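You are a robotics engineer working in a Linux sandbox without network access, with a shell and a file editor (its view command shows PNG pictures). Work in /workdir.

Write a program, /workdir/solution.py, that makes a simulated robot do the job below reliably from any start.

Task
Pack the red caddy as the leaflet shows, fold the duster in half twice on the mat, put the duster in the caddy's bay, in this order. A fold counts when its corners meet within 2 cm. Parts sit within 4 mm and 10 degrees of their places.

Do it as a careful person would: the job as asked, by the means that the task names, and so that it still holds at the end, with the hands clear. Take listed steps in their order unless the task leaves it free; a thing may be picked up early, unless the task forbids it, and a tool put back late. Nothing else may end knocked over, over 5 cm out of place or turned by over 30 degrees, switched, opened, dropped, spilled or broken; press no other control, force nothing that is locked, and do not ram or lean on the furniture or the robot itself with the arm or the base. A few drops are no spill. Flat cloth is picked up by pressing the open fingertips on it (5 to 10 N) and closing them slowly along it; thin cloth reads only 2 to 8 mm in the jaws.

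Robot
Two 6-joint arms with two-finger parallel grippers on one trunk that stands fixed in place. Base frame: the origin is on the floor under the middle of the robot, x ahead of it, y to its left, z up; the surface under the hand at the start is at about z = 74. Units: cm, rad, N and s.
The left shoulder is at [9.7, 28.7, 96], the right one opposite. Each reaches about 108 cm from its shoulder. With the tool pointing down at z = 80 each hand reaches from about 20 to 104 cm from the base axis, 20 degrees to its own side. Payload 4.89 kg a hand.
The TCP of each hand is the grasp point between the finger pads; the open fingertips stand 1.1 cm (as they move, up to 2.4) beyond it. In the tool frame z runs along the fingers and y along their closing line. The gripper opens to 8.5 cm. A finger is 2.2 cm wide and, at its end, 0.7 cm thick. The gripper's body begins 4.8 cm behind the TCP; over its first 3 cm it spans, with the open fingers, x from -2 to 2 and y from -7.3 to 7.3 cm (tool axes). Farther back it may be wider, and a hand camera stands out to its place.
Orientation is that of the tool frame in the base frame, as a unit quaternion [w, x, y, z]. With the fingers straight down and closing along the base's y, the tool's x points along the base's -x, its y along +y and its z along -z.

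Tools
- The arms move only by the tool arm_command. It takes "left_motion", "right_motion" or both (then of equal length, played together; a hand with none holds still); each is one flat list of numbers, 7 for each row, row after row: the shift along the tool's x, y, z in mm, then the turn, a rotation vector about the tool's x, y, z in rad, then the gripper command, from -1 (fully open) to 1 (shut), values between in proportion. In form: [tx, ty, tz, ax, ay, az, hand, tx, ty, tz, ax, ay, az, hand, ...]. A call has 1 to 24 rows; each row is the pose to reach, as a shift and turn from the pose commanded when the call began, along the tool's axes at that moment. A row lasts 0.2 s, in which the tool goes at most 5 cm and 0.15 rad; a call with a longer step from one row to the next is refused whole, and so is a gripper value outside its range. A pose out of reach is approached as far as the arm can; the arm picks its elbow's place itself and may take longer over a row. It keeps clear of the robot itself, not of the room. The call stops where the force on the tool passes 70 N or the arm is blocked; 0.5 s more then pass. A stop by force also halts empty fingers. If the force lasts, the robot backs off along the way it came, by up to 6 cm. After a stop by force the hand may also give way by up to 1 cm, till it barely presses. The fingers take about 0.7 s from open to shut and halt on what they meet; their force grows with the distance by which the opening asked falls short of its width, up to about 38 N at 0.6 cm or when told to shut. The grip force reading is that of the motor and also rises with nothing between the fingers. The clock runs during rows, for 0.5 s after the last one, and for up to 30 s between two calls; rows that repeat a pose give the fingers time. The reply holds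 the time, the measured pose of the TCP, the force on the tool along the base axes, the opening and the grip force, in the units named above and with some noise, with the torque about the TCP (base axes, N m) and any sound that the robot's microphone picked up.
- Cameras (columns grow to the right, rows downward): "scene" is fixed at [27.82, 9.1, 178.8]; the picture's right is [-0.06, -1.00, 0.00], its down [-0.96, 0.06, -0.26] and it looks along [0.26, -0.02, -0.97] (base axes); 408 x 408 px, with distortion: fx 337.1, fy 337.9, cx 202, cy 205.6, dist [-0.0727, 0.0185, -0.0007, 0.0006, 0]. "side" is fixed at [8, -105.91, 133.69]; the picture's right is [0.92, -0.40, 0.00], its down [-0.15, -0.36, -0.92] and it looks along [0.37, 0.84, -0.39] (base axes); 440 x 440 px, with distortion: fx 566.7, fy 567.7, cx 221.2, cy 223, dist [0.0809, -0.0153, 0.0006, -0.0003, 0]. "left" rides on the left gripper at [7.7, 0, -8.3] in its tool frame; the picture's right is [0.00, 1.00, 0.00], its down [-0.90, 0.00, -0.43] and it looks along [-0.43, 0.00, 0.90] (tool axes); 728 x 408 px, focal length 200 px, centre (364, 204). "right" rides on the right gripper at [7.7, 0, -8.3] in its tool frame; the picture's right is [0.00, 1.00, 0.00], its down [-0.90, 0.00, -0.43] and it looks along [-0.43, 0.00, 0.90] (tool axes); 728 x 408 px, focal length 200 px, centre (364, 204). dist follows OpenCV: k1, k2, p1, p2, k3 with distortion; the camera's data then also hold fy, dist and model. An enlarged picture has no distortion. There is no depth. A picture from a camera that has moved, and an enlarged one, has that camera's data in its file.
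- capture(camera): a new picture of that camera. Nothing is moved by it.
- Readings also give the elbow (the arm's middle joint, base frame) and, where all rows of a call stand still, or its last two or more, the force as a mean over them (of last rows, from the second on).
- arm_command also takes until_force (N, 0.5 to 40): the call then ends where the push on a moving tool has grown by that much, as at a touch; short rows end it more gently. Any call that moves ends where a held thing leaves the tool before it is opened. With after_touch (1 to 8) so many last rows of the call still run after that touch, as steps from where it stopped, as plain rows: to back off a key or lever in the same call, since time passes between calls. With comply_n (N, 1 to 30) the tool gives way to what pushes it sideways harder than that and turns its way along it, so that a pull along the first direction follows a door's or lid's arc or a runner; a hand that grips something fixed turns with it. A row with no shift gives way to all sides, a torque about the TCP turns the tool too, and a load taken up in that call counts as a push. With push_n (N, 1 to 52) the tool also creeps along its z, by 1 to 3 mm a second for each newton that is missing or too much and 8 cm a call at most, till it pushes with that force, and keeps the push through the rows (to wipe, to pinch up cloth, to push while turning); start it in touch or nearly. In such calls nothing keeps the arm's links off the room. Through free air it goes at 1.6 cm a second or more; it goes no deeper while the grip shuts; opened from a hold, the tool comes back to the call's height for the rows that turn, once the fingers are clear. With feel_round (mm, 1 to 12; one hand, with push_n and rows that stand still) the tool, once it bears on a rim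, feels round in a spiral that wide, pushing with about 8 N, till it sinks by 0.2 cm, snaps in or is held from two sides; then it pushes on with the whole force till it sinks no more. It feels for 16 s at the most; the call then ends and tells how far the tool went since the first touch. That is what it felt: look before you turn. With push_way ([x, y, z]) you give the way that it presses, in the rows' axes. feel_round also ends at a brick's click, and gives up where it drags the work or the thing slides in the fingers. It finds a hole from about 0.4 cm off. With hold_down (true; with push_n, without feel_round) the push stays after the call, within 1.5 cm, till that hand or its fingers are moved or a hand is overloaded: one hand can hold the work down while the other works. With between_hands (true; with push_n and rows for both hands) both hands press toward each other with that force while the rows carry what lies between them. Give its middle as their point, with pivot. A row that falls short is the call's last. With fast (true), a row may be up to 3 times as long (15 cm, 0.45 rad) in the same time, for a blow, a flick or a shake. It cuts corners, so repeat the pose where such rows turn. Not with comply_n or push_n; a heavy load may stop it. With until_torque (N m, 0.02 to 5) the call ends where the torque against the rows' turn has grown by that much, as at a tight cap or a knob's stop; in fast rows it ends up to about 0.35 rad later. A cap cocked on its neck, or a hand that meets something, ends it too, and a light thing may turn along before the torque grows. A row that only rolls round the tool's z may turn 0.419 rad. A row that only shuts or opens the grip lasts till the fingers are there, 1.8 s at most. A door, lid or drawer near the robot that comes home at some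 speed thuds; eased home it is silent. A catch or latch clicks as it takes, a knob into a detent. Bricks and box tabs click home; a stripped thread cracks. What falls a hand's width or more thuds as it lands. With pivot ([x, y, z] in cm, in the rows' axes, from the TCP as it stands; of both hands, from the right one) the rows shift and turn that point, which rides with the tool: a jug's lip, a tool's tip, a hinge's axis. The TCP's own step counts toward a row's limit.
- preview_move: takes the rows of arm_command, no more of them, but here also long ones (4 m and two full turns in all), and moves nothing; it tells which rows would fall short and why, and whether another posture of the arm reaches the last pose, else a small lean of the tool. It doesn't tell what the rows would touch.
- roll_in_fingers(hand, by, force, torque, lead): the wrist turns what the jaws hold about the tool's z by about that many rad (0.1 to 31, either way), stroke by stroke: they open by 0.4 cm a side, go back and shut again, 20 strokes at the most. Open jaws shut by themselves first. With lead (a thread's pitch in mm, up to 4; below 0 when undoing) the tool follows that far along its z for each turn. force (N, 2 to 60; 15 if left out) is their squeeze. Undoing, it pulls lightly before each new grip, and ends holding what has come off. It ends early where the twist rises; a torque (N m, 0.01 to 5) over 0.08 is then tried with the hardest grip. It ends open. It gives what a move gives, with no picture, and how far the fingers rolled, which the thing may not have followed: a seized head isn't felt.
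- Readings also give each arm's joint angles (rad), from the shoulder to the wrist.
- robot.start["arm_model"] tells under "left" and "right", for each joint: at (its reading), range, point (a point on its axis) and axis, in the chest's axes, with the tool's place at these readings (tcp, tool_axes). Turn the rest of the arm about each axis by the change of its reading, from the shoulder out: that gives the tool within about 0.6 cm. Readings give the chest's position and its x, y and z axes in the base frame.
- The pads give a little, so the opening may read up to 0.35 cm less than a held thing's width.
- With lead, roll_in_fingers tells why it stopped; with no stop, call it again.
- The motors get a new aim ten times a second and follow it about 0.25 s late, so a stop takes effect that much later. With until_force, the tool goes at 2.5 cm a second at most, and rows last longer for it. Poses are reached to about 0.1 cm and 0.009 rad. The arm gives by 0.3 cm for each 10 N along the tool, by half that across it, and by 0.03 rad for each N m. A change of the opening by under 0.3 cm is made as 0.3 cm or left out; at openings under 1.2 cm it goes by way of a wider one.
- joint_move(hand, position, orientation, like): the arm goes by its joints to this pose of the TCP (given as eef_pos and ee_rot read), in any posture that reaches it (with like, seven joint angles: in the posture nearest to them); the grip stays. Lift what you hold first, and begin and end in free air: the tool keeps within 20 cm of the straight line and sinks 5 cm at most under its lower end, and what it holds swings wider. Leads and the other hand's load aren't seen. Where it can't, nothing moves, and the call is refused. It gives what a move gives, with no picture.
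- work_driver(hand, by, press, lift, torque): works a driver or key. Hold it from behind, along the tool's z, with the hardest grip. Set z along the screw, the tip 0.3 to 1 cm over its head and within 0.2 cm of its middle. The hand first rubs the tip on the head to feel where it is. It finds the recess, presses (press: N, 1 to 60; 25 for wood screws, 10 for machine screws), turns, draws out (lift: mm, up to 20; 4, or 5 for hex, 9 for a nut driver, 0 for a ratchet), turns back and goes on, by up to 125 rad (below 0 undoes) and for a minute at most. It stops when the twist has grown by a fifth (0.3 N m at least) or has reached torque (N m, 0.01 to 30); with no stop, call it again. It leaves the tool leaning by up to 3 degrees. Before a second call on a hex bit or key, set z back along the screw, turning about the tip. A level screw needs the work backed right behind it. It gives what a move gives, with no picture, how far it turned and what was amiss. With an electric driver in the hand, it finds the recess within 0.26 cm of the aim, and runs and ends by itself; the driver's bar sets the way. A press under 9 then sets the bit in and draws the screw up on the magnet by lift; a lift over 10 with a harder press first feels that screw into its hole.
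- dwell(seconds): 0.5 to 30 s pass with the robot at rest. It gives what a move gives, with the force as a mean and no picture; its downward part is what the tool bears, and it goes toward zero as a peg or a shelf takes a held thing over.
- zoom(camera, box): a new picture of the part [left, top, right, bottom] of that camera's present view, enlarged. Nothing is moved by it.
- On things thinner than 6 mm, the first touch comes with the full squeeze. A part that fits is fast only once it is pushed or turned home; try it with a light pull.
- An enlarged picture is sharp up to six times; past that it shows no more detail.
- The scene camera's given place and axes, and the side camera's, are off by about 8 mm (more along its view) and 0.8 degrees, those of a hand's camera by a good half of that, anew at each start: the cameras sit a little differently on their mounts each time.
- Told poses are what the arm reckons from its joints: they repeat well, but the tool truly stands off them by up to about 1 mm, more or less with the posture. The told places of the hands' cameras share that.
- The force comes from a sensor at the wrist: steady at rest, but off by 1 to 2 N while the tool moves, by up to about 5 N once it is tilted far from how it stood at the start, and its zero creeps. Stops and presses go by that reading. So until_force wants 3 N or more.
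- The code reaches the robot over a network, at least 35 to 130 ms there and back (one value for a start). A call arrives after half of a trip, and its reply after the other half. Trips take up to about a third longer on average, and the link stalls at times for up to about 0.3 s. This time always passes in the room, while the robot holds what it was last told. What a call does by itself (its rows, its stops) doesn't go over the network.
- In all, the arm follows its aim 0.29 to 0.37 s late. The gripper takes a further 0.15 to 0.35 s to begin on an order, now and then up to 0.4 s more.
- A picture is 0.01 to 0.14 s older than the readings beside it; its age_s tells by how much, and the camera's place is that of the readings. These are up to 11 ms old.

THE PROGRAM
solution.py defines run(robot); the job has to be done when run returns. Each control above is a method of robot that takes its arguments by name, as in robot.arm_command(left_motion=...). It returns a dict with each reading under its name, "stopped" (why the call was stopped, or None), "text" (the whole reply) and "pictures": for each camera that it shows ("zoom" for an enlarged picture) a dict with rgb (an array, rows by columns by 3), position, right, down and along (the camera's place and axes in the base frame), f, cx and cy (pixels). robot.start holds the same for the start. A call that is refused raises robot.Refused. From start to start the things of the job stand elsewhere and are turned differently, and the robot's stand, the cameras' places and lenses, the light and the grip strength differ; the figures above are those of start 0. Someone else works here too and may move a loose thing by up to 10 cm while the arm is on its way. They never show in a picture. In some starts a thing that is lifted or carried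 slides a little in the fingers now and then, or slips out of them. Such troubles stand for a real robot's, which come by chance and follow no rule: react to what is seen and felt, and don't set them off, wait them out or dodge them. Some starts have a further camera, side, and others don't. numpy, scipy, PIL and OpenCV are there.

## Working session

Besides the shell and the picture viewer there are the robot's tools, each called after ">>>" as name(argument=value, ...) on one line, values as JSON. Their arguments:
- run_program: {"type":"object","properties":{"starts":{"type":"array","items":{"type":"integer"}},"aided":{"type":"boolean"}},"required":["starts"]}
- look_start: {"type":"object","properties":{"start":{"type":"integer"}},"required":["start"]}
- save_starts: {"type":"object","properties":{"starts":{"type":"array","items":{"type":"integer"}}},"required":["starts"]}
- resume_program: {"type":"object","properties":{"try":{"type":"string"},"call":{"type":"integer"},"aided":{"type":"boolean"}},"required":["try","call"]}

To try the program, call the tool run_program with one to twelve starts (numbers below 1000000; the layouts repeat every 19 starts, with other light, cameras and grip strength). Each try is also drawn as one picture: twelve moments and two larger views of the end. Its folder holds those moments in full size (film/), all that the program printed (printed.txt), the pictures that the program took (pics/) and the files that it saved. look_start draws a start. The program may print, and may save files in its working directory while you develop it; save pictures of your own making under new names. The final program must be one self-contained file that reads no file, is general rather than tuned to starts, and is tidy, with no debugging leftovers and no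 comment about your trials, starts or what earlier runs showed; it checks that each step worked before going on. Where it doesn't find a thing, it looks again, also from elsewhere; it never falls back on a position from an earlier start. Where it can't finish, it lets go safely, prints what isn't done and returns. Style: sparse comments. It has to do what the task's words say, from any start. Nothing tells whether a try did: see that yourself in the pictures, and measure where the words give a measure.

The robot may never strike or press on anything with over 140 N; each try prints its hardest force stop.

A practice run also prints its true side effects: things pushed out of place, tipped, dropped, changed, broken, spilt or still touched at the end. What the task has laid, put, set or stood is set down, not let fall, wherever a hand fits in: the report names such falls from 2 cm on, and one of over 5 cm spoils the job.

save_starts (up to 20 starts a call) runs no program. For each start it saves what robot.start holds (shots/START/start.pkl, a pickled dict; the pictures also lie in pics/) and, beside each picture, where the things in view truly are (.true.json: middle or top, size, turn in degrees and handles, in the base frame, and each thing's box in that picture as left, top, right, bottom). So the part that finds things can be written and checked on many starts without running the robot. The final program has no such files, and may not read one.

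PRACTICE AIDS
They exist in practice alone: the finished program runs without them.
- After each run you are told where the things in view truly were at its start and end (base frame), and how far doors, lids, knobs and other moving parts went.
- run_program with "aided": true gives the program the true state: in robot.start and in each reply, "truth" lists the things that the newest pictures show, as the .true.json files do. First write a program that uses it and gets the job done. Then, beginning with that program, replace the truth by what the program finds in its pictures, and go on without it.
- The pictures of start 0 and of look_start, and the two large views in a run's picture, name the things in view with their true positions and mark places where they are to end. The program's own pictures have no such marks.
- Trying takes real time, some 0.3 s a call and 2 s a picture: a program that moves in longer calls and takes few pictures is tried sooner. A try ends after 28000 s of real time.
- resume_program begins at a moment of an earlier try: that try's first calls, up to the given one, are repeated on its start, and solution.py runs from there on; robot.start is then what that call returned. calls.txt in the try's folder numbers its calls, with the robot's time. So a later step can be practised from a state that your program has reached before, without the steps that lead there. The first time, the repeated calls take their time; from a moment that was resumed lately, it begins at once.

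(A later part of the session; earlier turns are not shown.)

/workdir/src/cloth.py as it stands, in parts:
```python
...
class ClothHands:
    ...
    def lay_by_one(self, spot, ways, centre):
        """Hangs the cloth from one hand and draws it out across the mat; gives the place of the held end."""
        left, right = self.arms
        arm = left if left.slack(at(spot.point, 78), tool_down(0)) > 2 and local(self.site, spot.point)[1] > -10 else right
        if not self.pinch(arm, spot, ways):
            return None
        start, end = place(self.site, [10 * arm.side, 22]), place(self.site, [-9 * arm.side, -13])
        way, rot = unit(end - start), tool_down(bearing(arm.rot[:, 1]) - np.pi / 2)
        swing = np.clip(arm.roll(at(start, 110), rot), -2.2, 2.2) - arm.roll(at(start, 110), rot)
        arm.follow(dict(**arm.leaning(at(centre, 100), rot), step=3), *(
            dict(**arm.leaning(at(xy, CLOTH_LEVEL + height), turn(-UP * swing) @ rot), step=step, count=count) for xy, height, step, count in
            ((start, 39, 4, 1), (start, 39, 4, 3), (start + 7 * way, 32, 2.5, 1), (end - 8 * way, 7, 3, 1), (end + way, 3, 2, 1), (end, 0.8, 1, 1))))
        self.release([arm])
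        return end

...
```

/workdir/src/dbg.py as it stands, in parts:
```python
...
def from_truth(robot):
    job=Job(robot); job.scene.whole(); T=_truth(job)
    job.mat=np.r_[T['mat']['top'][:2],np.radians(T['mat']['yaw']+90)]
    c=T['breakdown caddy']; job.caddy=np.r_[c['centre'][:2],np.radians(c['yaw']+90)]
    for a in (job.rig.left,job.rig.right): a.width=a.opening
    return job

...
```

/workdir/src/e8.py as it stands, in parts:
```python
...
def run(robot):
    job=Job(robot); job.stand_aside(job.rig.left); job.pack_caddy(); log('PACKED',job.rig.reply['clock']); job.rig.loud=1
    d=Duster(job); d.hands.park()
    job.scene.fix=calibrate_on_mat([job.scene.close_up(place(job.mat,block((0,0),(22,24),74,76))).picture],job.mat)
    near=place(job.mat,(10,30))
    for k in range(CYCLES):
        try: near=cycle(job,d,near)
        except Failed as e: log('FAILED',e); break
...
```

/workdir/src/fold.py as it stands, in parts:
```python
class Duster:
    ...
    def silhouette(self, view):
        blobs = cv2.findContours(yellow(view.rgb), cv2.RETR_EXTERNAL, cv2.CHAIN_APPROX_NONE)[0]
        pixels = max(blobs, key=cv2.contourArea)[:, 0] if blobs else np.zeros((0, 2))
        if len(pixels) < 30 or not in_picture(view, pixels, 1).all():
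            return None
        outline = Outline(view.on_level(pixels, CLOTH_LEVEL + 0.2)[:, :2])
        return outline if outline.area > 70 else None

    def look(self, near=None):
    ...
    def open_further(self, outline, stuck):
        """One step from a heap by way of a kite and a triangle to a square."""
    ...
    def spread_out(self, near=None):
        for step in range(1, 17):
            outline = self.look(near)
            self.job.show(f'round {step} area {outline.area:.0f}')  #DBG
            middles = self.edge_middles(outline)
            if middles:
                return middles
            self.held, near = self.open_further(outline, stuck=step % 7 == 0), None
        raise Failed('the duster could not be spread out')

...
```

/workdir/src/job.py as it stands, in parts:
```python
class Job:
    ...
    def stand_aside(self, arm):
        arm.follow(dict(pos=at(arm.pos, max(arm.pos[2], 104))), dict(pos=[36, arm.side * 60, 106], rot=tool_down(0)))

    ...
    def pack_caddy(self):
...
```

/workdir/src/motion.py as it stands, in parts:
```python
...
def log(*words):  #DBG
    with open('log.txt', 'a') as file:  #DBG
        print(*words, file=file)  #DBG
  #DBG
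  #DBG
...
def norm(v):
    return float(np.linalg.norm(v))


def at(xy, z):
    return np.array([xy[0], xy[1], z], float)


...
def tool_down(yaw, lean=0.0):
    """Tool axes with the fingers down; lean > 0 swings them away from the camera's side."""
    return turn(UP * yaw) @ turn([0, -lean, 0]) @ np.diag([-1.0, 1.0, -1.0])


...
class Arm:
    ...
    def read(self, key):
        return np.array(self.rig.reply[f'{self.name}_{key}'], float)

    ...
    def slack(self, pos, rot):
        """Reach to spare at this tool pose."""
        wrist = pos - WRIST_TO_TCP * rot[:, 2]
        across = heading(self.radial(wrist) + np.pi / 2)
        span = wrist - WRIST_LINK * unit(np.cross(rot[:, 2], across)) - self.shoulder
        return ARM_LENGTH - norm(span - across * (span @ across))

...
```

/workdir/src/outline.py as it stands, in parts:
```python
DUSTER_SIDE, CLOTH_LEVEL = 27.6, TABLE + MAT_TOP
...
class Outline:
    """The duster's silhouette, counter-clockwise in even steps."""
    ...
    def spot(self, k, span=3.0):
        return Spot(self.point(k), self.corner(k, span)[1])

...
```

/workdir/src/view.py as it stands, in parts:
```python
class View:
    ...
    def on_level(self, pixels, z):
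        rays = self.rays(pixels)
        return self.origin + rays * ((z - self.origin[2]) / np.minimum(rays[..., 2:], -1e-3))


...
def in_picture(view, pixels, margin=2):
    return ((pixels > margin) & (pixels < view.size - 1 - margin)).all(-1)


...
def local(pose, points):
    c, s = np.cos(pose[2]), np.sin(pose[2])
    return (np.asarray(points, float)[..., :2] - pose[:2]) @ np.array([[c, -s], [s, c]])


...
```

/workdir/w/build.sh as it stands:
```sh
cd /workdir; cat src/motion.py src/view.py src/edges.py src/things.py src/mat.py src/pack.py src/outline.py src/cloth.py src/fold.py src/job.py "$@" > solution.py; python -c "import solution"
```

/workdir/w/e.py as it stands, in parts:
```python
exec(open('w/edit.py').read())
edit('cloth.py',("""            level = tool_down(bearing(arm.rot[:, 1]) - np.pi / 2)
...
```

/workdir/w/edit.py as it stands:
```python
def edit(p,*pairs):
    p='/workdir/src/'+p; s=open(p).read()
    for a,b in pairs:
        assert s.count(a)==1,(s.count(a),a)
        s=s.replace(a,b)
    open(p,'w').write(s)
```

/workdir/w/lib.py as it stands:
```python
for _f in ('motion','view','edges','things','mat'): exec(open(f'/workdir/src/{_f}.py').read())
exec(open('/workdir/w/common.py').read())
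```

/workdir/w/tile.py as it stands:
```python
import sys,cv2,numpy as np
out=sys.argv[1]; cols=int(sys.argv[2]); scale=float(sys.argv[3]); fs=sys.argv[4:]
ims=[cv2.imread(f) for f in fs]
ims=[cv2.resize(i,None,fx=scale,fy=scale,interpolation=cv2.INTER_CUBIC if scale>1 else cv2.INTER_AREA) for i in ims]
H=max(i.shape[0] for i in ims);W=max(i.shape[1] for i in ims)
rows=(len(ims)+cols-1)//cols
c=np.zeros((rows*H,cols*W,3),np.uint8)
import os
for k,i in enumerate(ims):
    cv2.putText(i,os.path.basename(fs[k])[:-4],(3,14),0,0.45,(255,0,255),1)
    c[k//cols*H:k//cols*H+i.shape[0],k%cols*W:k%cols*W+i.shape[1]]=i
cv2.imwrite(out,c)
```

View /workdir/w/a.png

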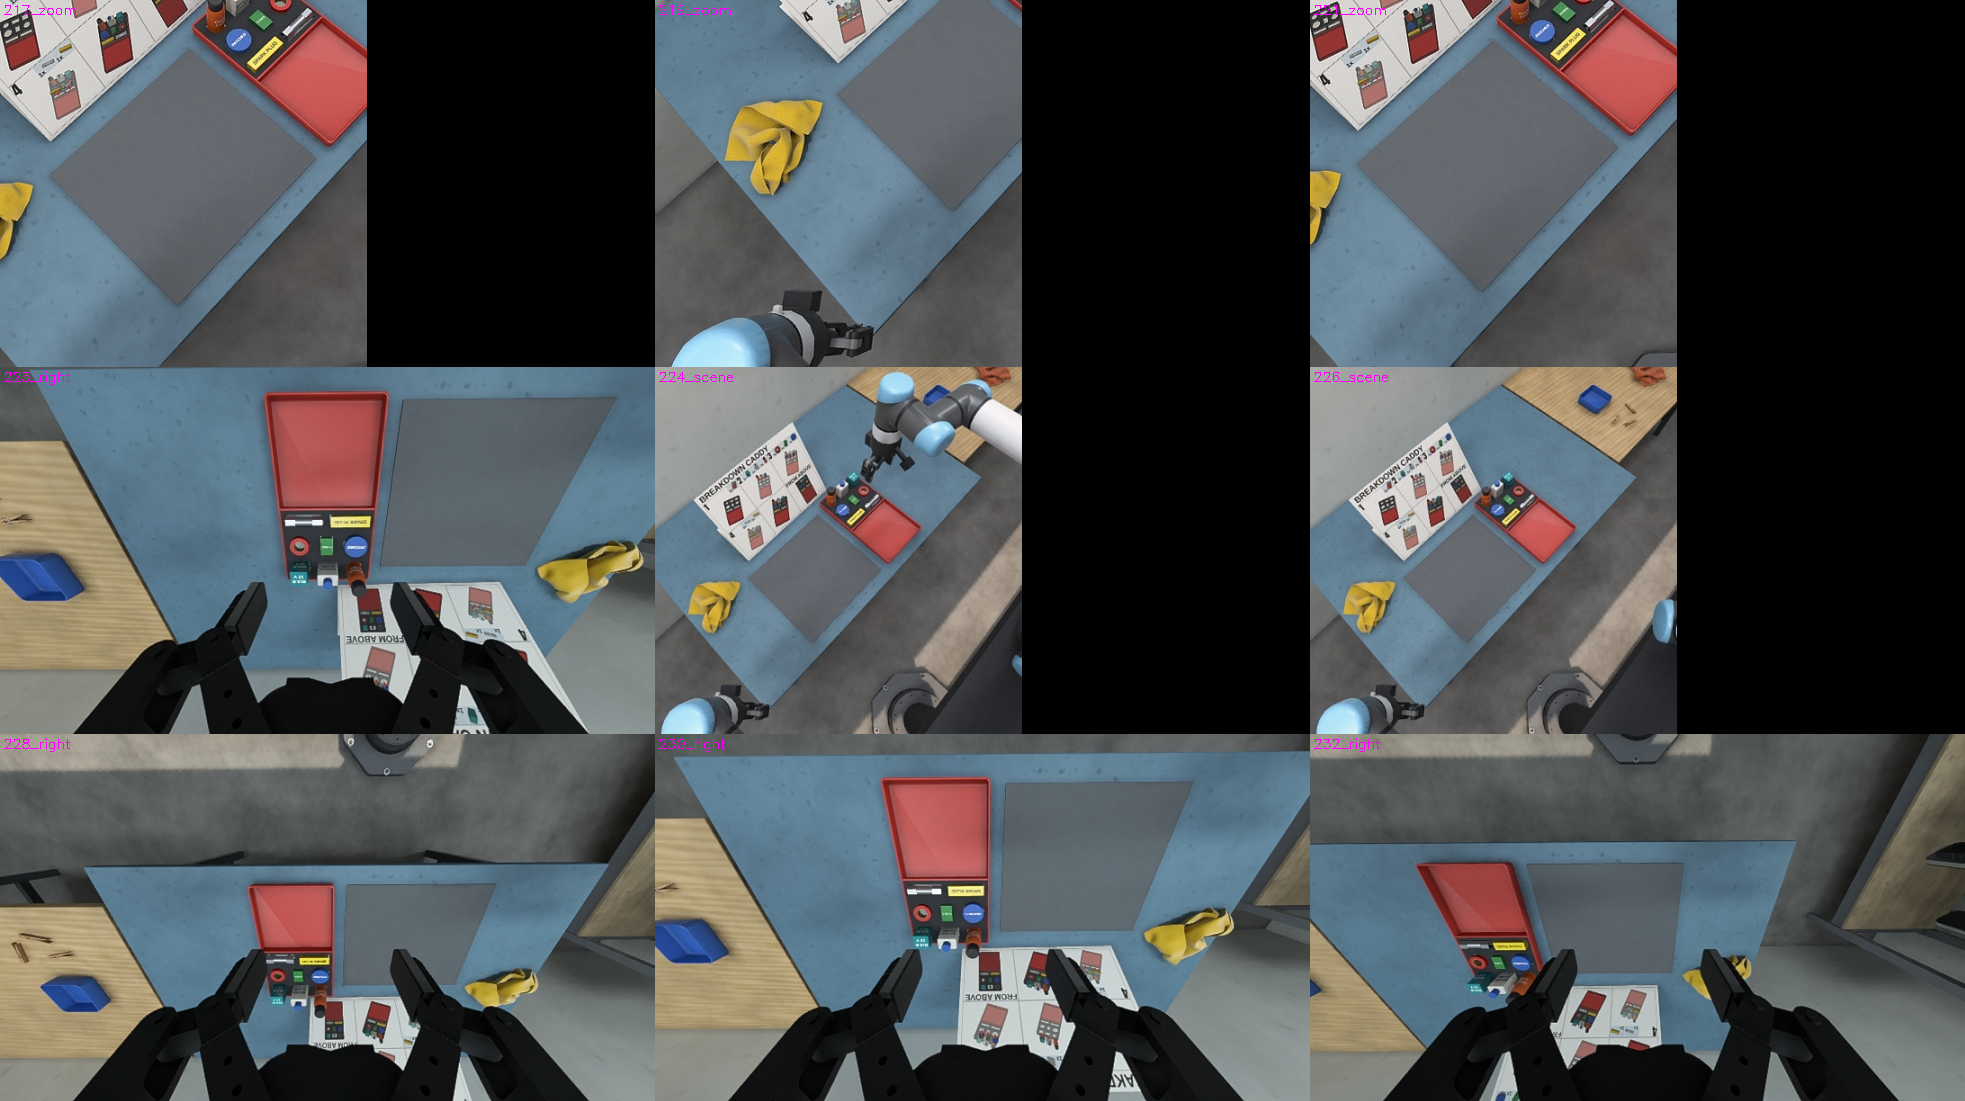

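```bash
cd /workdir && python3 - <<'E'
exec(open('w/edit.py').read())
edit('fold.py',("""        pixels = max(blobs, key=cv2.contourArea)[:, 0] if blobs else np.zeros((0, 2))
        if len(pixels) < 30 or not in_picture(view, pixels, 1).all():
            return None
        outline = Outline(view.on_level(pixels, CLOTH_LEVEL + 0.2)[:, :2])
        return outline if outline.area > 70 else None
""","""        outlines = [Outline(view.on_level(blob[:, 0], CLOTH_LEVEL + 0.2)[:, :2]) for blob in blobs
                    if cv2.contourArea(blob) > 150 and in_picture(view, blob[:, 0], 1).all()]
        return max((outline for outline in outlines if 70 < outline.area < 950 and norm(outline.centre - self.site[:2]) < 62),
                   key=lambda outline: outline.area, default=None)
"""),("""            self.held, near = self.open_further(outline, stuck=step % 7 == 0), None
""","""            self.held = self.open_further(outline, stuck=step % 7 == 0)
            near = outline.centre if self.held is None else None
"""))
edit('cloth.py',("""        left, right = self.arms
        arm = left if left.slack(at(spot.point, 78), tool_down(0)) > 2 and local(self.site, spot.point)[1] > -10 else right
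""","""        arm = max(self.arms, key=lambda arm: min(2, arm.slack(at(spot.point, 78), tool_down(0))) + 0.02 * arm.side * (local(self.site, spot.point)[1] + 10))
"""))
s=open('src/e8.py').read()
s=s.replace("""    job=Job(robot); job.stand_aside(job.rig.left); job.pack_caddy(); log('PACKED',job.rig.reply['clock']); job.rig.loud=1
""","""    if robot.start['clock']>5: job=from_truth(robot)
    else: job=Job(robot); job.stand_aside(job.rig.left); job.pack_caddy(); log('PACKED',job.rig.reply['clock'])
    job.rig.loud=1
""")
open('src/e8.py','w').write(s)
E
sh w/build.sh src/dbg.py src/e8.py; cat w/build.sh; cat src/things.py | sed -n 1,60p
```

```text
cd /workdir; cat src/motion.py src/view.py src/edges.py src/things.py src/mat.py src/pack.py src/outline.py src/cloth.py src/fold.py src/job.py "$@" > solution.py; python -c "import solution"


# Heights over the table, and places in the caddy's frame: x toward its far end, y to its left.
TABLE, MAT_TOP, POCKET_FLOOR, FOAM_TOP, RIM_TOP, BAY_FLOOR = 74.0, 0.5, 1.4, 2.35, 2.6, 0.3
MAT_SIZE, CADDY_SIZE, BAY_SIZE, BAY_PLACE = (33.0, 36.0), (36.0, 20.0), (18.0, 19.2), (-8.6, 0.0)
FOAM_SIZE, FOAM_PLACE = (16.8, 19.2), (9.2, 0.0)

CHROMA = np.array([[2, -1, -1], [0, 3 ** 0.5, -3 ** 0.5]], np.float32) / 6 ** 0.5
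RED, ORANGE, LEMON, GREEN, TEAL, BLUE = (heading(np.radians(hue))[:2] @ CHROMA for hue in (0, 21, 56, 132, 185, 217))
WHITE = np.ones(3) / 3 ** 0.5
FOOT, TOP = (True, False), (False, True)


class Part:
    def __init__(self, name, colour, size, height, pocket, grip_height, prisms=None, cap=None):
        self.name, self.colour, self.size, self.height = name, colour, size, height
        self.pocket, self.grip_height, self.cap = np.array(pocket), grip_height, cap
        self.model = np.vstack(prisms or [prism(section(size), 0, height, colour)])
        self.model[:, 2] -= height / 2
        self.round, self.extent = len(size) == 1, np.array([size[0], size[-1], height])
        self.period = np.pi / 2 if size[0] == size[-1] else np.pi
        self.pos = self.rot = None

    def half_height(self, rot):
        return np.abs(rot[2]) @ self.extent / 2 if not self.round else (
            abs(rot[2, 2]) * self.height + norm(rot[2, :2]) * self.size[0]) / 2

    def attitudes(self, fallen):
        """Ways to rest on a flat top: the part's axes, the height of its middle, and the turn after which it looks alike."""
        if not fallen:
            return [(np.eye(3), self.height / 2, 0 if self.round else self.period)]
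        return [(turn(np.eye(3)[1 - k] * np.pi / 2), self.size[k] / 2, 2 * np.pi) for k in range(len(set(self.size)))]


PARTS = [
    Part('bulb carton', TEAL, (3.6, 3.6), 5.6, (14.6, -6.2), 3.0),
    Part('brake fluid bottle', WHITE, (2.8, 4.4), 7.8, (14.6, 0.0), 3.4,
         [prism(rectangle(2.1, 3.7), 0.35, 5.85, WHITE, rounding=0.35), prism(ring(1.95, 16), 6.2, 7.6, BLUE, caps=FOOT),
          prism(ring(1.8, 16), 7.8, 7.8, BLUE, caps=TOP)], cap=BLUE),
    Part('chain lube can', ORANGE, (3.5,), 9.8, (14.6, 6.2), 4.6,
         [prism(ring(3.5), 0.12, 7.0, ORANGE, caps=FOOT), prism(ring(3.0), 7.7, 9.4, -WHITE, caps=FOOT),
          prism(ring(2.6, 24), 9.8, 9.8, -WHITE, caps=TOP)]),
    Part('tape roll', RED, (4.2,), 1.9, (8.6, -6.2), 0.75),
    Part('fuse carton', GREEN, (4.0, 2.6), 2.2, (8.6, -0.2), 0.85),
    Part('patch tin', BLUE, (5.0,), 2.4, (8.6, 6.1), 1.15,
         [prism(ring(5.0), 1.5, 2.25, BLUE, caps=FOOT), prism(ring(4.83), 2.4, 2.4, BLUE, caps=TOP)]),
    Part('box spanner', WHITE, (2.3, 7.6), 2.0, (3.0, -4.8), 0.65,
         [prism(rectangle(1.16, 2.0) + [0, y], 2.0, 2.0, WHITE, caps=TOP, spacing=0.2) for y in (-2.8, 2.8)]),
    Part('spark plug carton', LEMON, (2.2, 8.0), 2.2, (3.0, 4.7), 1.0),
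]


def caddy_model(empty):
    """The foam's border and the floors of the empty pockets."""
    prisms = [prism(rectangle(*FOAM_SIZE) + FOAM_PLACE, FOAM_TOP, RIM_TOP, -RED - 0.5 * WHITE, hollow=True)]
    prisms += [prism(section(np.add(part.size, 0.25)) + part.pocket, POCKET_FLOOR, FOAM_TOP, WHITE, hollow=True)
               for part in empty]
    return np.vstack(prisms)
```

>>> resume_program(try="045_start13", call=183, aided=true)

```text
start 13: the program ran to its end; ended at 941 s after 273 calls; force stops 0; side effects: none; picture: runs/046_start13/film.png
truly, at the start (base frame, cm): breakdown caddy middle [76.5, -38.5, 75.3], turned -90.0 degrees; chain lube can middle [86.0, -18.5, 79.4], turned -90.0 degrees; brake fluid bottle middle [86.0, 3.5, 78.4], turned -90.0 degrees; bulb carton middle [86.0, -7.5, 77.3], turned -90.0 degrees; patch tin middle [75.5, -7.5, 75.7], turned -90.0 degrees; fuse carton middle [65.5, -18.5, 75.6], turned -90.0 degrees; tape roll middle [75.5, 3.5, 75.4], turned -90.0 degrees; spark plug carton middle [75.5, -18.5, 75.6], turned -90.0 degrees; box spanner middle [65.5, -2.5, 75.5], turned -90.0 degrees; duster middle [92.3, 24.4, 76.0], its own corners [[85.7, 31.3, 75.3], [90.9, 24.9, 74.2], [88.4, 19.4, 77.6], [97.4, 33.9, 74.1]], 29% lying open; mat top [75.5, -7.5, 74.5], turned -90.0 degrees; caddy's bay top [67.9, -38.5, 74.3], turned -90.0 degrees; rubber mat middle [75.5, -7.5, 74.2], turned -90.0 degrees
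truly, at the end (base frame, cm): breakdown caddy middle [76.5, -38.5, 75.3], turned -90.0 degrees; chain lube can middle [91.2, -32.3, 80.3], turned -90.0 degrees; brake fluid bottle middle [91.2, -38.5, 79.3], turned -90.0 degrees; bulb carton middle [91.0, -44.7, 78.2], turned -90.0 degrees; patch tin middle [85.0, -32.4, 76.6], turned -90.0 degrees; fuse carton middle [85.0, -38.7, 76.5], turned -90.0 degrees; tape roll middle [85.2, -44.7, 76.3], turned -90.0 degrees; spark plug carton middle [79.5, -33.8, 76.5], turned -90.0 degrees; box spanner middle [79.6, -43.3, 76.4], turned -90.0 degrees; duster middle [66.3, -14.3, 74.9], its own corners [[82.6, -21.6, 74.6], [60.4, -19.9, 75.4], [58.1, 2.9, 75.9], [59.6, -20.7, 75.2]], 46% lying open; mat top [75.5, -7.5, 74.5], turned -90.0 degrees; caddy's bay top [67.9, -38.5, 74.3], turned -90.0 degrees; rubber mat middle [75.5, -7.5, 74.2], turned -90.0 degrees; leaflet middle [106.7, -14.8, 87.3], turned -89.0 degrees
```

```bash
cd /workdir && d=$(ls -d runs/046*); cut -c1-200 $d/log.txt; python3 w/tile.py w/a.png 6 0.75 $(ls $d/pics/*zoom.png | tail -18)
```

```text
round 1 area 216 t 263.8 [[85.7, 31.3, 75.3], [90.9, 24.9, 74.2], [88.4, 19.4, 77.6], [97.4, 33.9, 74.1]] 0.29 [6.9, 8.3, 11.1, 12.0, 12.4, 17.4]
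  fetch
   pinch left 0.0 5.5 2.2 w 0.61 [(2, [4.6, 1.2, -0.7])]
round 2 area 301 t 289.3 [[71.4, 1.8, 74.6], [69.2, -8.6, 75.9], [59.7, -18.8, 75.9], [80.2, -7.1, 74.6]] 0.4 [10.7, 11.2, 12.5, 13.9, 23.6, 23.7]
  single
   pinch left 0.0 3.2 1.1 w 0.2 [(0, [-0.0, -0.0, 0.2])]
round 3 area 338 t 320.6 [[64.5, -22.2, 76.4], [77.2, -3.7, 74.6], [83.7, 6.6, 75.3], [71.5, 2.3, 74.6]] 0.44 [8.3, 12.2, 13.0, 22.5, 25.5, 34.6]
  kite
   pinch left 0.0 3.2 1.1 w 0.0 [(2, [0.2, 1.1, 1.3])]
   pinch left 1.6 3.4 1.1 w 0.24 [(2, [1.5, -0.1, -1.0])]
   pinch right 0.0 3.2 1.1 w 0.2 [(0, [1.4, -0.0, -1.9])]
   taut 37.0 way 1 [0.24, 0.2]
round 4 area 340 t 384.7 [[82.6, -26.1, 76.2], [67.5, -10.1, 74.6], [82.8, 10.3, 76.1], [64.6, -5.8, 74.6]] 0.45 [5.2, 22.1, 24.3, 25.5, 27.2, 36.4]
  triangle
   pinch right 0.0 5.0 4.2 w 0.31 [(1, [3.5, -0.7, 0.3]), (3, [-0.1, 0.8, 1.9])]
   pinch left 0.0 3.2 1.1 w 0.2 [(2, [0.2, -0.1, -0.3])]
   taut 22.4 way -1 [0.2, 0.31]
round 5 area 361 t 431.9 [[81.9, -26.8, 75.5], [62.1, -21.1, 74.6], [60.0, 3.3, 75.8], [60.3, -18.6, 74.6]] 0.48 [3.1, 20.6, 21.9, 23.1, 24.5, 37.2]
  kite
   pinch left 0.0 3.2 1.1 w 0.24 [(2, [-0.4, 0.0, -0.6])]
   pinch right 0.0 3.2 1.1 w 0.0 [(0, [-0.1, 0.2, 3.1])]
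   pinch right 1.6 3.4 1.1 w 0.17 [(0, [-0.2, 0.0, -1.0])]
   taut 37.0 way 1 [0.24, 0.17]
round 6 area 322 t 480.1 [[82.8, -23.4, 75.5], [64.2, -7.1, 74.6], [83.8, 9.8, 77.0], [64.6, -4.6, 74.6]] 0.43 [2.5, 24.1, 24.7, 26.0, 26.2, 33.2]
  triangle
   pinch left 0.0 5.0 4.2 w 0.27 [(1, [-0.1, -4.2, 2.4]), (3, [1.9, -1.1, 1.6])]
   pinch right 0.0 3.2 1.1 w 0.2 [(0, [0.4, -1.2, -0.0])]
   taut 21.9 way -1 [0.27, 0.2]
round 7 area 663 t 521.4 [[60.1, -18.8, 74.6], [82.6, -16.6, 76.1], [82.9, 9.0, 74.6], [62.0, 5.3, 74.6]] 0.86 [21.2, 22.7, 24.2, 25.6, 30.1, 36.0]
   corner gap 1.7 angle 1.71 square -0.15 off 0.6
  single
   pinch left 0.0 3.2 1.1 w 0.2 [(2, [0.1, -0.0, 0.1])]
round 8 area 323 t 552.3 [[76.8, 7.0, 74.7], [79.4, -1.1, 74.7], [63.5, -21.0, 76.2], [80.4, -4.5, 74.6]] 0.44 [3.5, 8.5, 12.1, 23.7, 25.5, 31.0]
  kite
   pinch right 0.0 3.2 1.1 w 0.24 [(2, [-0.6, 0.1, -0.7])]
   pinch left 0.0 3.2 1.1 w 0.2 [(0, [3.7, 1.3, 2.2])]
   taut 37.0 way -1 [0.0, 0.24]
round 9 area 171 t 604.7 [[84.6, -16.3, 77.1], [84.7, -27.7, 79.2], [66.0, -21.9, 78.4], [79.9, -24.7, 80.8]] 0.22 [5.9, 10.3, 11.6, 14.4, 19.5, 19.6]
  fetch
   pinch right 0.0 5.5 2.2 w 0.44 []
round 10 area 173 t 630.4 [[86.2, -15.0, 75.3], [83.4, -26.1, 75.2], [71.1, -8.7, 75.8], [82.8, -24.3, 78.1]] 0.23 [3.5, 10.3, 11.4, 16.4, 19.6, 21.3]
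  single
   pinch left 0.0 3.2 1.1 w 0.2 [(2, [-0.6, 0.0, -1.0])]
round 11 area 302 t 664.8 [[69.7, 12.0, 74.1], [76.2, -5.2, 74.6], [64.7, -22.4, 76.4], [80.2, -2.7, 74.6]] 0.41 [4.7, 18.1, 18.4, 20.8, 25.1, 34.8]
  kite
   pinch left 0.0 3.2 1.1 w 0.31 [(0, [-0.9, -0.1, -0.5])]
   pinch right 0.0 3.2 1.1 w 0.17 [(2, [0.3, 0.0, 0.0])]
   taut 37.0 way -1 [0.31, 0.17]
round 12 area 319 t 716.2 [[62.5, 9.1, 75.4], [81.3, -6.8, 74.6], [64.8, -24.7, 76.0], [81.1, -3.9, 74.6]] 0.44 [2.9, 22.7, 24.4, 24.6, 26.5, 33.9]
  triangle
   pinch left 0.0 5.0 4.2 w 0.37 [(1, [-0.7, 1.3, 2.4]), (3, [2.5, 0.9, 0.1])]
   pinch right 0.0 3.2 1.1 w 0.0 [(2, [-2.7, -0.8, 2.3])]
   pinch right 1.6 3.4 1.1 w 0.2 [(2, [0.4, -0.7, 1.2])]
   taut 22.3 way 1 [0.31, 0.17]
round 13 area 330 t 764.0 [[65.9, 7.9, 75.5], [86.8, 3.3, 75.4], [87.2, -18.2, 74.6], [85.4, 5.7, 75.6]] 0.45 [2.8, 19.6, 21.4, 21.5, 24.0, 33.7]
  kite
   pinch right 0.0 3.2 1.1 w 0.0 [(2, [-0.3, -0.7, 3.0])]
   pinch right 1.6 3.4 1.1 w 0.27 [(2, [0.3, -0.1, -1.1])]
   pinch left 0.0 3.2 1.1 w 0.37 [(0, [-1.4, -0.1, 0.2])]
   taut 37.0 way -1 [0.31, 0.31]
round 14 area 333 t 818.3 [[63.0, 8.8, 74.6], [82.7, -7.6, 74.6], [65.4, -24.8, 75.2], [82.2, -5.0, 74.6]] 0.45 [2.6, 23.6, 24.4, 25.6, 26.0, 33.7]
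  single
   pinch left 0.0 3.2 1.1 w 0.31 [(0, [1.5, 0.1, 0.3])]
round 15 area 339 t 852.1 [[62.1, -22.4, 74.6], [65.5, -0.3, 74.6], [84.7, 0.6, 75.3], [65.7, -0.9, 74.8]] 0.45 [0.7, 19.1, 19.2, 21.8, 22.4, 32.3]
  kite
   pinch left 0.0 3.2 1.1 w 0.0 [(2, [-0.3, 1.1, 2.9])]
   pinch left 1.6 3.4 1.1 w 1.09 [(2, [1.0, 0.4, -0.2])]
   pinch right 0.0 3.2 1.1 w 0.31 [(0, [-1.0, -0.1, 0.0])]
   taut 37.0 way 1 [0.27, 0.31]
round 16 area 370 t 903.2 [[84.3, -24.3, 74.6], [64.0, -8.4, 74.6], [83.4, 9.9, 74.6], [66.5, -9.0, 74.9]] 0.48 [2.6, 23.5, 25.4, 25.8, 26.7, 34.2]
  triangle
   pinch right 0.0 5.0 4.2 w 0.31 [(1, [-0.2, 0.7, 2.3]), (3, [0.4, 0.1, -0.1])]
   pinch left 0.0 3.2 1.1 w 0.17 [(2, [0.9, -0.1, -0.4])]
   taut 24.2 way -1 [0.17, 0.31]
FAILED the duster could not be spread out
```

View /workdir/w/a.png

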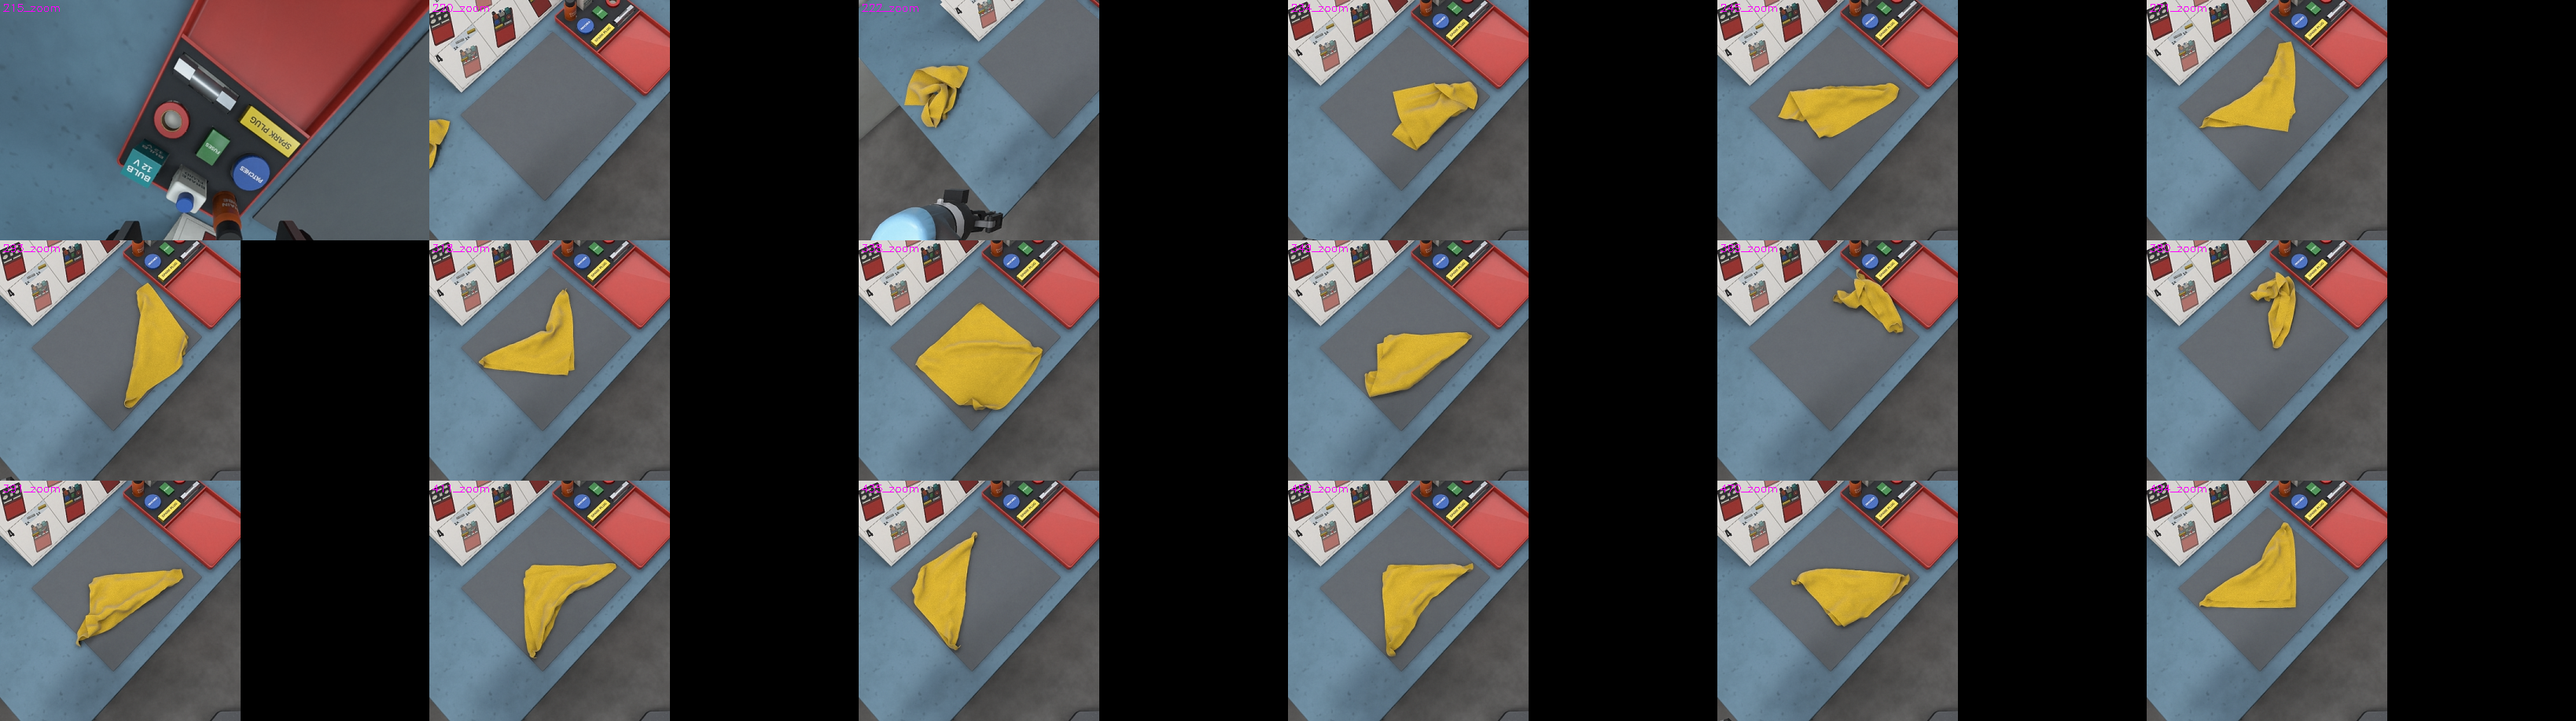

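```bash
cd /workdir && sed -n 60,260p src/cloth_old.py; cat w/rounds.py; ls runs | tr '\n' ' '
```

```text
            lines.append([*np.roll([1, -slope], axis), offset])
        pairs = np.stack([lines, np.roll(lines, -1, 0)], 1)
        return place(pose, np.linalg.solve(pairs[..., :2], pairs[..., 2:])[..., 0])

    def leaves(self, origin, way):
        """Where a ray from inside leaves the silhouette."""
        offset = self.points - origin
        near = np.abs(offset @ [-way[1], way[0]]) < 0.8
        return origin + way * np.median((offset[near] @ way)[offset[near] @ way > 0])


class Spot:
    """A tip of the duster, with the bearing from it into the cloth."""

    def __init__(self, point, inward, ways=None):
        self.point, self.inward, self.ways = np.array(point, float), float(inward), ways


# Ways to pinch a tip: turn of the closing line from the tip's bisector, opening, and how far inside.
ALONG, ACROSS, WIDE = (0.0, 3.2, 1.1), (np.pi / 2, 3.4, 1.1), (0.0, 5.5, 2.2)
INSIDE, RIDGE = (0.0, 5.0, 4.2), (np.pi / 2, 5.5, 1.3)


class Duster:
    def __init__(self, job):
        self.job, self.rig = job, job.rig
        self.arms = self.rig.left, self.rig.right

    def park(self):
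        legs = {}
        for arm in self.arms:
            spot = place(self.job.mat, [-8, arm.side * 38, 99])
            level = tool_down(arm.radial(spot) - np.clip(arm.roll(arm.pos, arm.rot), -1.6, 1.6))
            high = at(arm.pos, max(arm.pos[2], 90))
            legs[arm] = [dict(pos=high), dict(pos=high + (spot - high) * [0.2, 0.6, 0.6]), dict(pos=spot, rot=level)]
        if self.rig.together(legs):  #DBG
            log('PARK', self.rig.reply['stopped'], self.rig.reply['text'][-500:])  #DBG

    def outline(self, view, height=0.7):
        blobs = cv2.findContours(yellow(view.rgb), cv2.RETR_EXTERNAL, cv2.CHAIN_APPROX_NONE)[0]
        return Outline(view.on_level(max(blobs, key=cv2.contourArea)[:, 0], TABLE + height)[:, :2])

    def look(self):
        self.park()
        return self.outline(self.job.scene.close_up(place(self.job.mat, block((0, 0), (22, 22), TABLE, TABLE))))

    def tip(self, arm):
        return arm.pos + arm.rot[:, 2] * tip_length(0)

    def pinch_rot(self, arm, point, closing, away=None, swing=0.0):
        """Tool axes that close along this bearing, with the camera toward `away` if the wrist allows."""
        def cost(rot):
            roll = arm.roll(at(point, 77), rot)
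            toward = 0 if away is None else rot[:2, 0] @ unit(away)
            return 10 * max(0, abs(roll) - 2.7, abs(roll - swing) - 2.6) + 0.2 * abs(roll) - toward
        return min((tool_down(closing + side * np.pi / 2) for side in (1, -1)), key=cost)

    def pinch(self, arm, spot, away=None, swing=0.0, lean=0.0, lift=2.5):
        for angle, width, inset in spot.ways or (ALONG, ACROSS, WIDE):
            point = spot.point + inset * heading(spot.inward)[:2]
            rot = self.pinch_rot(arm, point, spot.inward + angle, away, swing)
            if lean:
                rot = turn(np.cross(UP, at(unit(away), 0)) * lean) @ rot
            level = TABLE + MAT_TOP * (outside(local(self.job.mat, point), MAT_SIZE) < 1)
            base = at(point, level + 1.1 * abs(rot[2, 0])) - rot[:, 2] * tip_length(width)
            near = norm(self.tip(arm)[:2] - point) < 4
            arm.follow(dict(pos=base + UP * (3.5 if near else 9), rot=rot, width=width), dict(pos=base + 1.4 * UP, step=3))
            arm.move(base - 0.7 * UP, step=0.3, until_force=3)
            zt = arm.pos[2] - base[2]  #DBG
            pressed = arm.pos - 0.3 * UP
            arm.follow(dict(pos=pressed), dict(pos=pressed - rot[:, 2] * (tip_length(0) - tip_length(width)), width=0, count=2))
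            f = arm.read('contact_force')[2]  #DBG
            arm.move(arm.pos + lift * UP, step=1.3)
            log(f'   pinch {arm.name} way {angle:.1f} {width} {inset} zt {zt:.2f} F {f:.0f} w {arm.opening} {self.job.rel(arm)} t {self.rig.reply["clock"]}')  #DBG
            if arm.opening > 0.125:
                return True
        return False

    def release(self, arms, width=3.0):
        self.rig.together({arm: [dict(width=width), dict(pos=arm.pos + 6 * UP, step=2)] for arm in arms})

    def pinch_two(self, spots):
        mat = self.job.mat

        def cost(order):
            facing = bearing(order[0].point - order[1].point) - np.pi / 2
            poses = [(at(s.point, 77), tool_down(facing - arm.side * np.pi / 2)) for arm, s in zip(self.arms, order)]
            return (abs(wrap(facing - mat[2])) + 0.2 * max(0, 4 - self.rig.clearance(*poses))
                    + sum(max(0, 1 - arm.slack(*pose)) for arm, pose in zip(self.arms, poses)))

        order = min((spots, spots[::-1]), key=cost)
        apart = order[0].point - order[1].point
        swing = wrap(mat[2] - bearing(apart) + np.pi / 2)
        first, second = sorted(self.arms, key=lambda arm: spots.index(order[self.arms.index(arm)]))
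        if not self.pinch(first, spots[0], away=first.side * apart, swing=swing):
            return None
        upright = {first: first.rot}
        lean = np.clip((26 - norm(apart)) / 20, 0, 0.75)
        if lean > 0.05:
            rot = turn(np.cross(UP, at(first.side * unit(apart), 0)) * lean) @ first.rot
            first.move(self.tip(first) - rot[:, 2] * tip_length(0), rot)
        if not self.pinch(second, spots[1], away=second.side * apart, swing=swing):
            first.move(first.pos - 1.8 * UP, step=1)
            return self.release([first])
        upright[second] = second.rot
        return upright

    def lay_by_two(self, spots, centre, length=DUSTER_SIDE, flip=False, back=0.0):
        mat = self.job.mat
        upright = self.pinch_two(spots)
        if not upright:
            return
        left, right = (self.tip(arm)[:2] for arm in self.arms)
        middle, gap, facing = (left + right) / 2, norm(left - right), bearing(left - right) - np.pi / 2
        way = -1 if ((centre - middle) @ heading(facing)[:2] > 0) != flip else 1
        swing = wrap(mat[2] - facing)
        top = length + 2

        def stage(xy, height, gap, share=1.0, tilt=0.0, **pace):
            side = heading(facing + swing * share + np.pi / 2) * gap / 2
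            return {arm: dict(**arm.leaning(at(xy, TABLE + MAT_TOP + height) + arm.side * side,
                                            turn(unit(side) * way * tilt) @ turn(UP * swing * share) @ upright[arm]), **pace) for arm in self.arms}

        def go(stages, **options):
            return self.rig.together({arm: [s[arm] for s in stages] for arm in self.arms}, **options)

        def along(s):
            return place(mat, [way * s, 0])

        gap = max(gap, 21)
        lifted = middle + 0.7 * (centre - middle)
        stages = [stage(lifted, 0.7 * top, gap, 0, step=3), stage(lifted, top, gap, 0, step=3)]
        stages += [stage(lifted + (along(-17) - lifted) * t, top, gap, t) for t in np.linspace(0, 1, 2 + int(abs(swing) / 0.3))[1:]]
        go(stages + stages[-1:] * 2)
        self.job.show('   hang')  #DBG
        go([stage(along(-17), top, 37, step=0.4)], until_force=3)
        gap = norm(self.tip(self.arms[0]) - self.tip(self.arms[1]))
        self.job.show(f'   taut {gap:.1f} {[a.read("contact_force").tolist() for a in self.arms]} {[a.opening for a in self.arms]}')  #DBG
        diagonal = gap > 30
        gap = 32 if diagonal else gap - 0.8
        go([stage(along(-17), top, gap)])
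        go([stage(along(-17 + s), top + 2, gap, step=14) for s in (-4, -4, 6, 6, -4, -4, 6, 6, 0, 0, 0, 0, 0)], fast=True)
        self.job.show('   shaken')  #DBG
        go([stage(along(s), h, gap, step=step, tilt=t) for s, h, step, t in
            (((-12, 17, 3, 0), (4, 5, 3, 0), (9, 2.5, 2, 0), (8.5, 0.7, 1, 0)) if diagonal else
             ((-14, top - 4, 2.5, 0), (7, 7, 3, -back / 2), (12.5, 2.5, 2, -back), (12 - 2 * back, 0.7 + back, 1, -back)))])
        self.job.show(f'   down way {way} {[(a.name, self.tip(a).round(1).tolist(), self.job.rel(a)) for a in self.arms]}')  #DBG
        self.release(self.arms)
        self.job.show('   let go')  #DBG
        self.way = way

    def lay_by_one(self, spot, centre):
        mat = self.job.mat
        arm = self.rig.left if local(mat, spot.point)[1] > -5 else self.rig.right
        spot.ways = WIDE, ACROSS
        if not self.pinch(arm, spot):
            return
        start, end = place(mat, [10, arm.side * 24]), place(mat, [-9, -arm.side * 13])
        way, rot = unit(end - start), arm.rot
        legs = [dict(**arm.leaning(at(centre, 92), rot), step=3)]
        legs += [dict(**arm.leaning(at(xy, TABLE + MAT_TOP + h), rot), step=step, count=count) for xy, h, step, count in
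                 ((start, 39, 4, 1), (start, 39, 4, 3), (start + 7 * way, 32, 2.5, 1), (end - 8 * way, 7, 3, 1), (end + way, 3, 2, 1), (end, 0.8, 1, 1))]
        arm.follow(*legs)
        self.release([arm])

    def aim(self, arm, edge, inward, across, inset, lean=0.0, swing=0.0, width=5.6):
        """Pose of the open fingers at a point of the duster's edge, closing along that edge or across it."""
        out = -heading(inward)
        rot = self.pinch_rot(arm, edge, inward + (0 if across else np.pi / 2), out[:2], swing)
        rot = turn(np.cross(UP, out) * lean) @ rot
        reach = inset if across else inset + 1.1 * np.cos(lean)
        tip = at(edge, TABLE + MAT_TOP + 1.1 * abs(rot[2, 0])) - out * reach
        return dict(pos=tip - rot[:, 2] * tip_length(width), rot=rot, width=width)

    def touch(self, aims, high=8.0):
        self.rig.together({arm: [{**aim, 'pos': aim['pos'] + high * UP}, dict(pos=aim['pos'] + 1.6 * UP, step=3)]
                           for arm, aim in aims.items()})
        for arm, aim in aims.items():
            arm.move(aim['pos'] - 0.7 * UP, step=0.3, until_force=3)
            log(f'   touch {arm.name} zt {arm.pos[2] - aim["pos"][2]:.2f}')  #DBG

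    def gather(self, shifts, press=0.3, count=4):
        legs = {}
        for arm, shift in shifts.items():
            pressed = arm.pos - press * UP
            shut = pressed - arm.rot[:, 2] * (tip_length(0) - tip_length(arm.width)) + shift
            legs[arm] = [dict(pos=pressed), dict(pos=shut, width=0, count=count)]
        self.rig.together(legs)
        log('   gather', [(a.name, a.opening, a.read('contact_force')[2]) for a in shifts], self.rig.reply['clock'])  #DBG

    def lay_doubled(self, arms, goal, way, level, swing=0.0, drop=11.5, run=5.0, tilt=0.7):
        """Lifts the held ridge until both halves hang, and draws them out flat behind it; the middle ends at goal."""
        tips = {arm: self.tip(arm)[:2] for arm in arms}
        middle, rots = np.mean(list(tips.values()), axis=0), {arm: arm.rot for arm in arms}
        over = np.cross(UP, at(way, 0))

        def stage(xy, height, share=1.0, tilted=0.0, step=1.5):
            spin = turn(UP * swing * share)
            return {arm: dict(**arm.leaning(at(xy, level + height) + spin @ at(tips[arm] - middle, 0),
                                            turn(over * tilted * tilt) @ spin @ rots[arm], 1.0), step=step) for arm in arms}

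exec(open('/workdir/w/lib.py').read()); exec(open('/workdir/src/outline.py').read()); exec(open('/workdir/src/cloth.py').read())
import re
def rounds(pat):
    out=[]
    for d in sorted(glob.glob(pat)):
        try: L=open(d+'/log.txt').read().splitlines()
        except: continue
        s=int(d.split('start')[1])%19
        T={t['name']:t for t in json.load(open(glob.glob(f'shots/{s}/pics/*scene*.true.json')[0]))['things']}
        mat=np.r_[T['mat']['top'][:2],np.radians(T['mat']['yaw']+90)]
        fs=[f for f in sorted(glob.glob(d+'/pics/*zoom.png')) if cv2.imread(f).shape[:2]==(408,408)]
        if not fs: continue
        fix=calibrate_on_mat([load(fs[0])],mat)
        if fix is None: continue
        for l,f in zip([l for l in L if l.startswith('round')],fs[1:]):
            m=re.search(r'(\[\[[-\d., \[\]]*\]\]) ([\d.]+)$',l)
            if m:
                v=View(load(f),fix); out.append(dict(run=d[5:],r=int(l.split()[1]),c=np.array(eval(m.group(1))),open=float(m.group(2)),v=v,o=Duster.outline(None,v),mat=mat,file=f))
    return out
def pic(r,n=260,half=21):
    cen=r['o'].centre; g=np.stack(np.meshgrid(np.linspace(half,-half,n),np.linspace(half,-half,n)),-1)[...,::-1]+cen
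    im=sample(r['v'].rgb,r['v'].project(np.concatenate([g,np.full(g.shape[:2]+(1,),74.7)],-1)))[...,::-1].copy()
    px=lambda q:tuple(((half-(np.array(q[1::-1])-cen[::-1]))*n/2/half).astype(int).tolist())
    for i,q in enumerate(r['c']): cv2.circle(im,px(q),3,(255,0,0) if i%2 else (0,0,255),-1)
    cv2.putText(im,r['run'][1:].replace('_start',':')+f" r{r['r']} {r['o'].area:.0f}",(2,12),0,0.4,(255,255,255),1); return im,px
def sheet(ims,cols):
    ims=ims+[ims[0]*0]*(-len(ims)%cols); cv2.imwrite('/workdir/w/a.png',np.vstack([np.hstack(ims[i:i+cols]) for i in range(0,len(ims),cols)]))
if __name__=='__main__':
    R=rounds('runs/016_start*'); print(len(R)); sheet([pic(r,210)[0] for r in R[:42]],7)
002_start0 003_start0 004_start0 004_start5 005_start0 006_start0 007_start0 008_start0 009_start0 010_start0 011_start1 011_start2 011_start3 011_start6 011_start7 011_start8 012_start8 013_start0 014_start0 014_start1 014_start10 014_start2 014_start3 014_start6 014_start7 014_start8 015_start0 015_start10 015_start11 015_start12 015_start14 015_start2 015_start3 015_start6 015_start7 015_start8 016_start0 016_start1 016_start10 016_start11 016_start14 016_start18 016_start2 016_start3 016_start5 016_start6 016_start7 016_start8 017_start7 018_start7 019_start7 020_start7 021_start7 022_start7 023_start7 024_start7 025_start7 026_start0 026_start1 026_start10 026_start11 026_start14 026_start18 026_start2 026_start3 026_start5 026_start6 026_start7 026_start8 027_start1 028_start0 028_start10 028_start11 028_start13 028_start14 028_start18 028_start2 028_start3 028_start5 028_start6 028_start7 028_start8 029_start13 030_start9 031_start9 032_start12 032_start15 032_start16 032_start17 032_start22 032_start27 032_start29 032_start30 032_start4 032_start9 033_start7 034_start7 035_start7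 036_start7 037_start7 038_start7 039_start7 040_start7 041_start7 042_start7 043_start7 044_start7 045_start13 046_start13 
```

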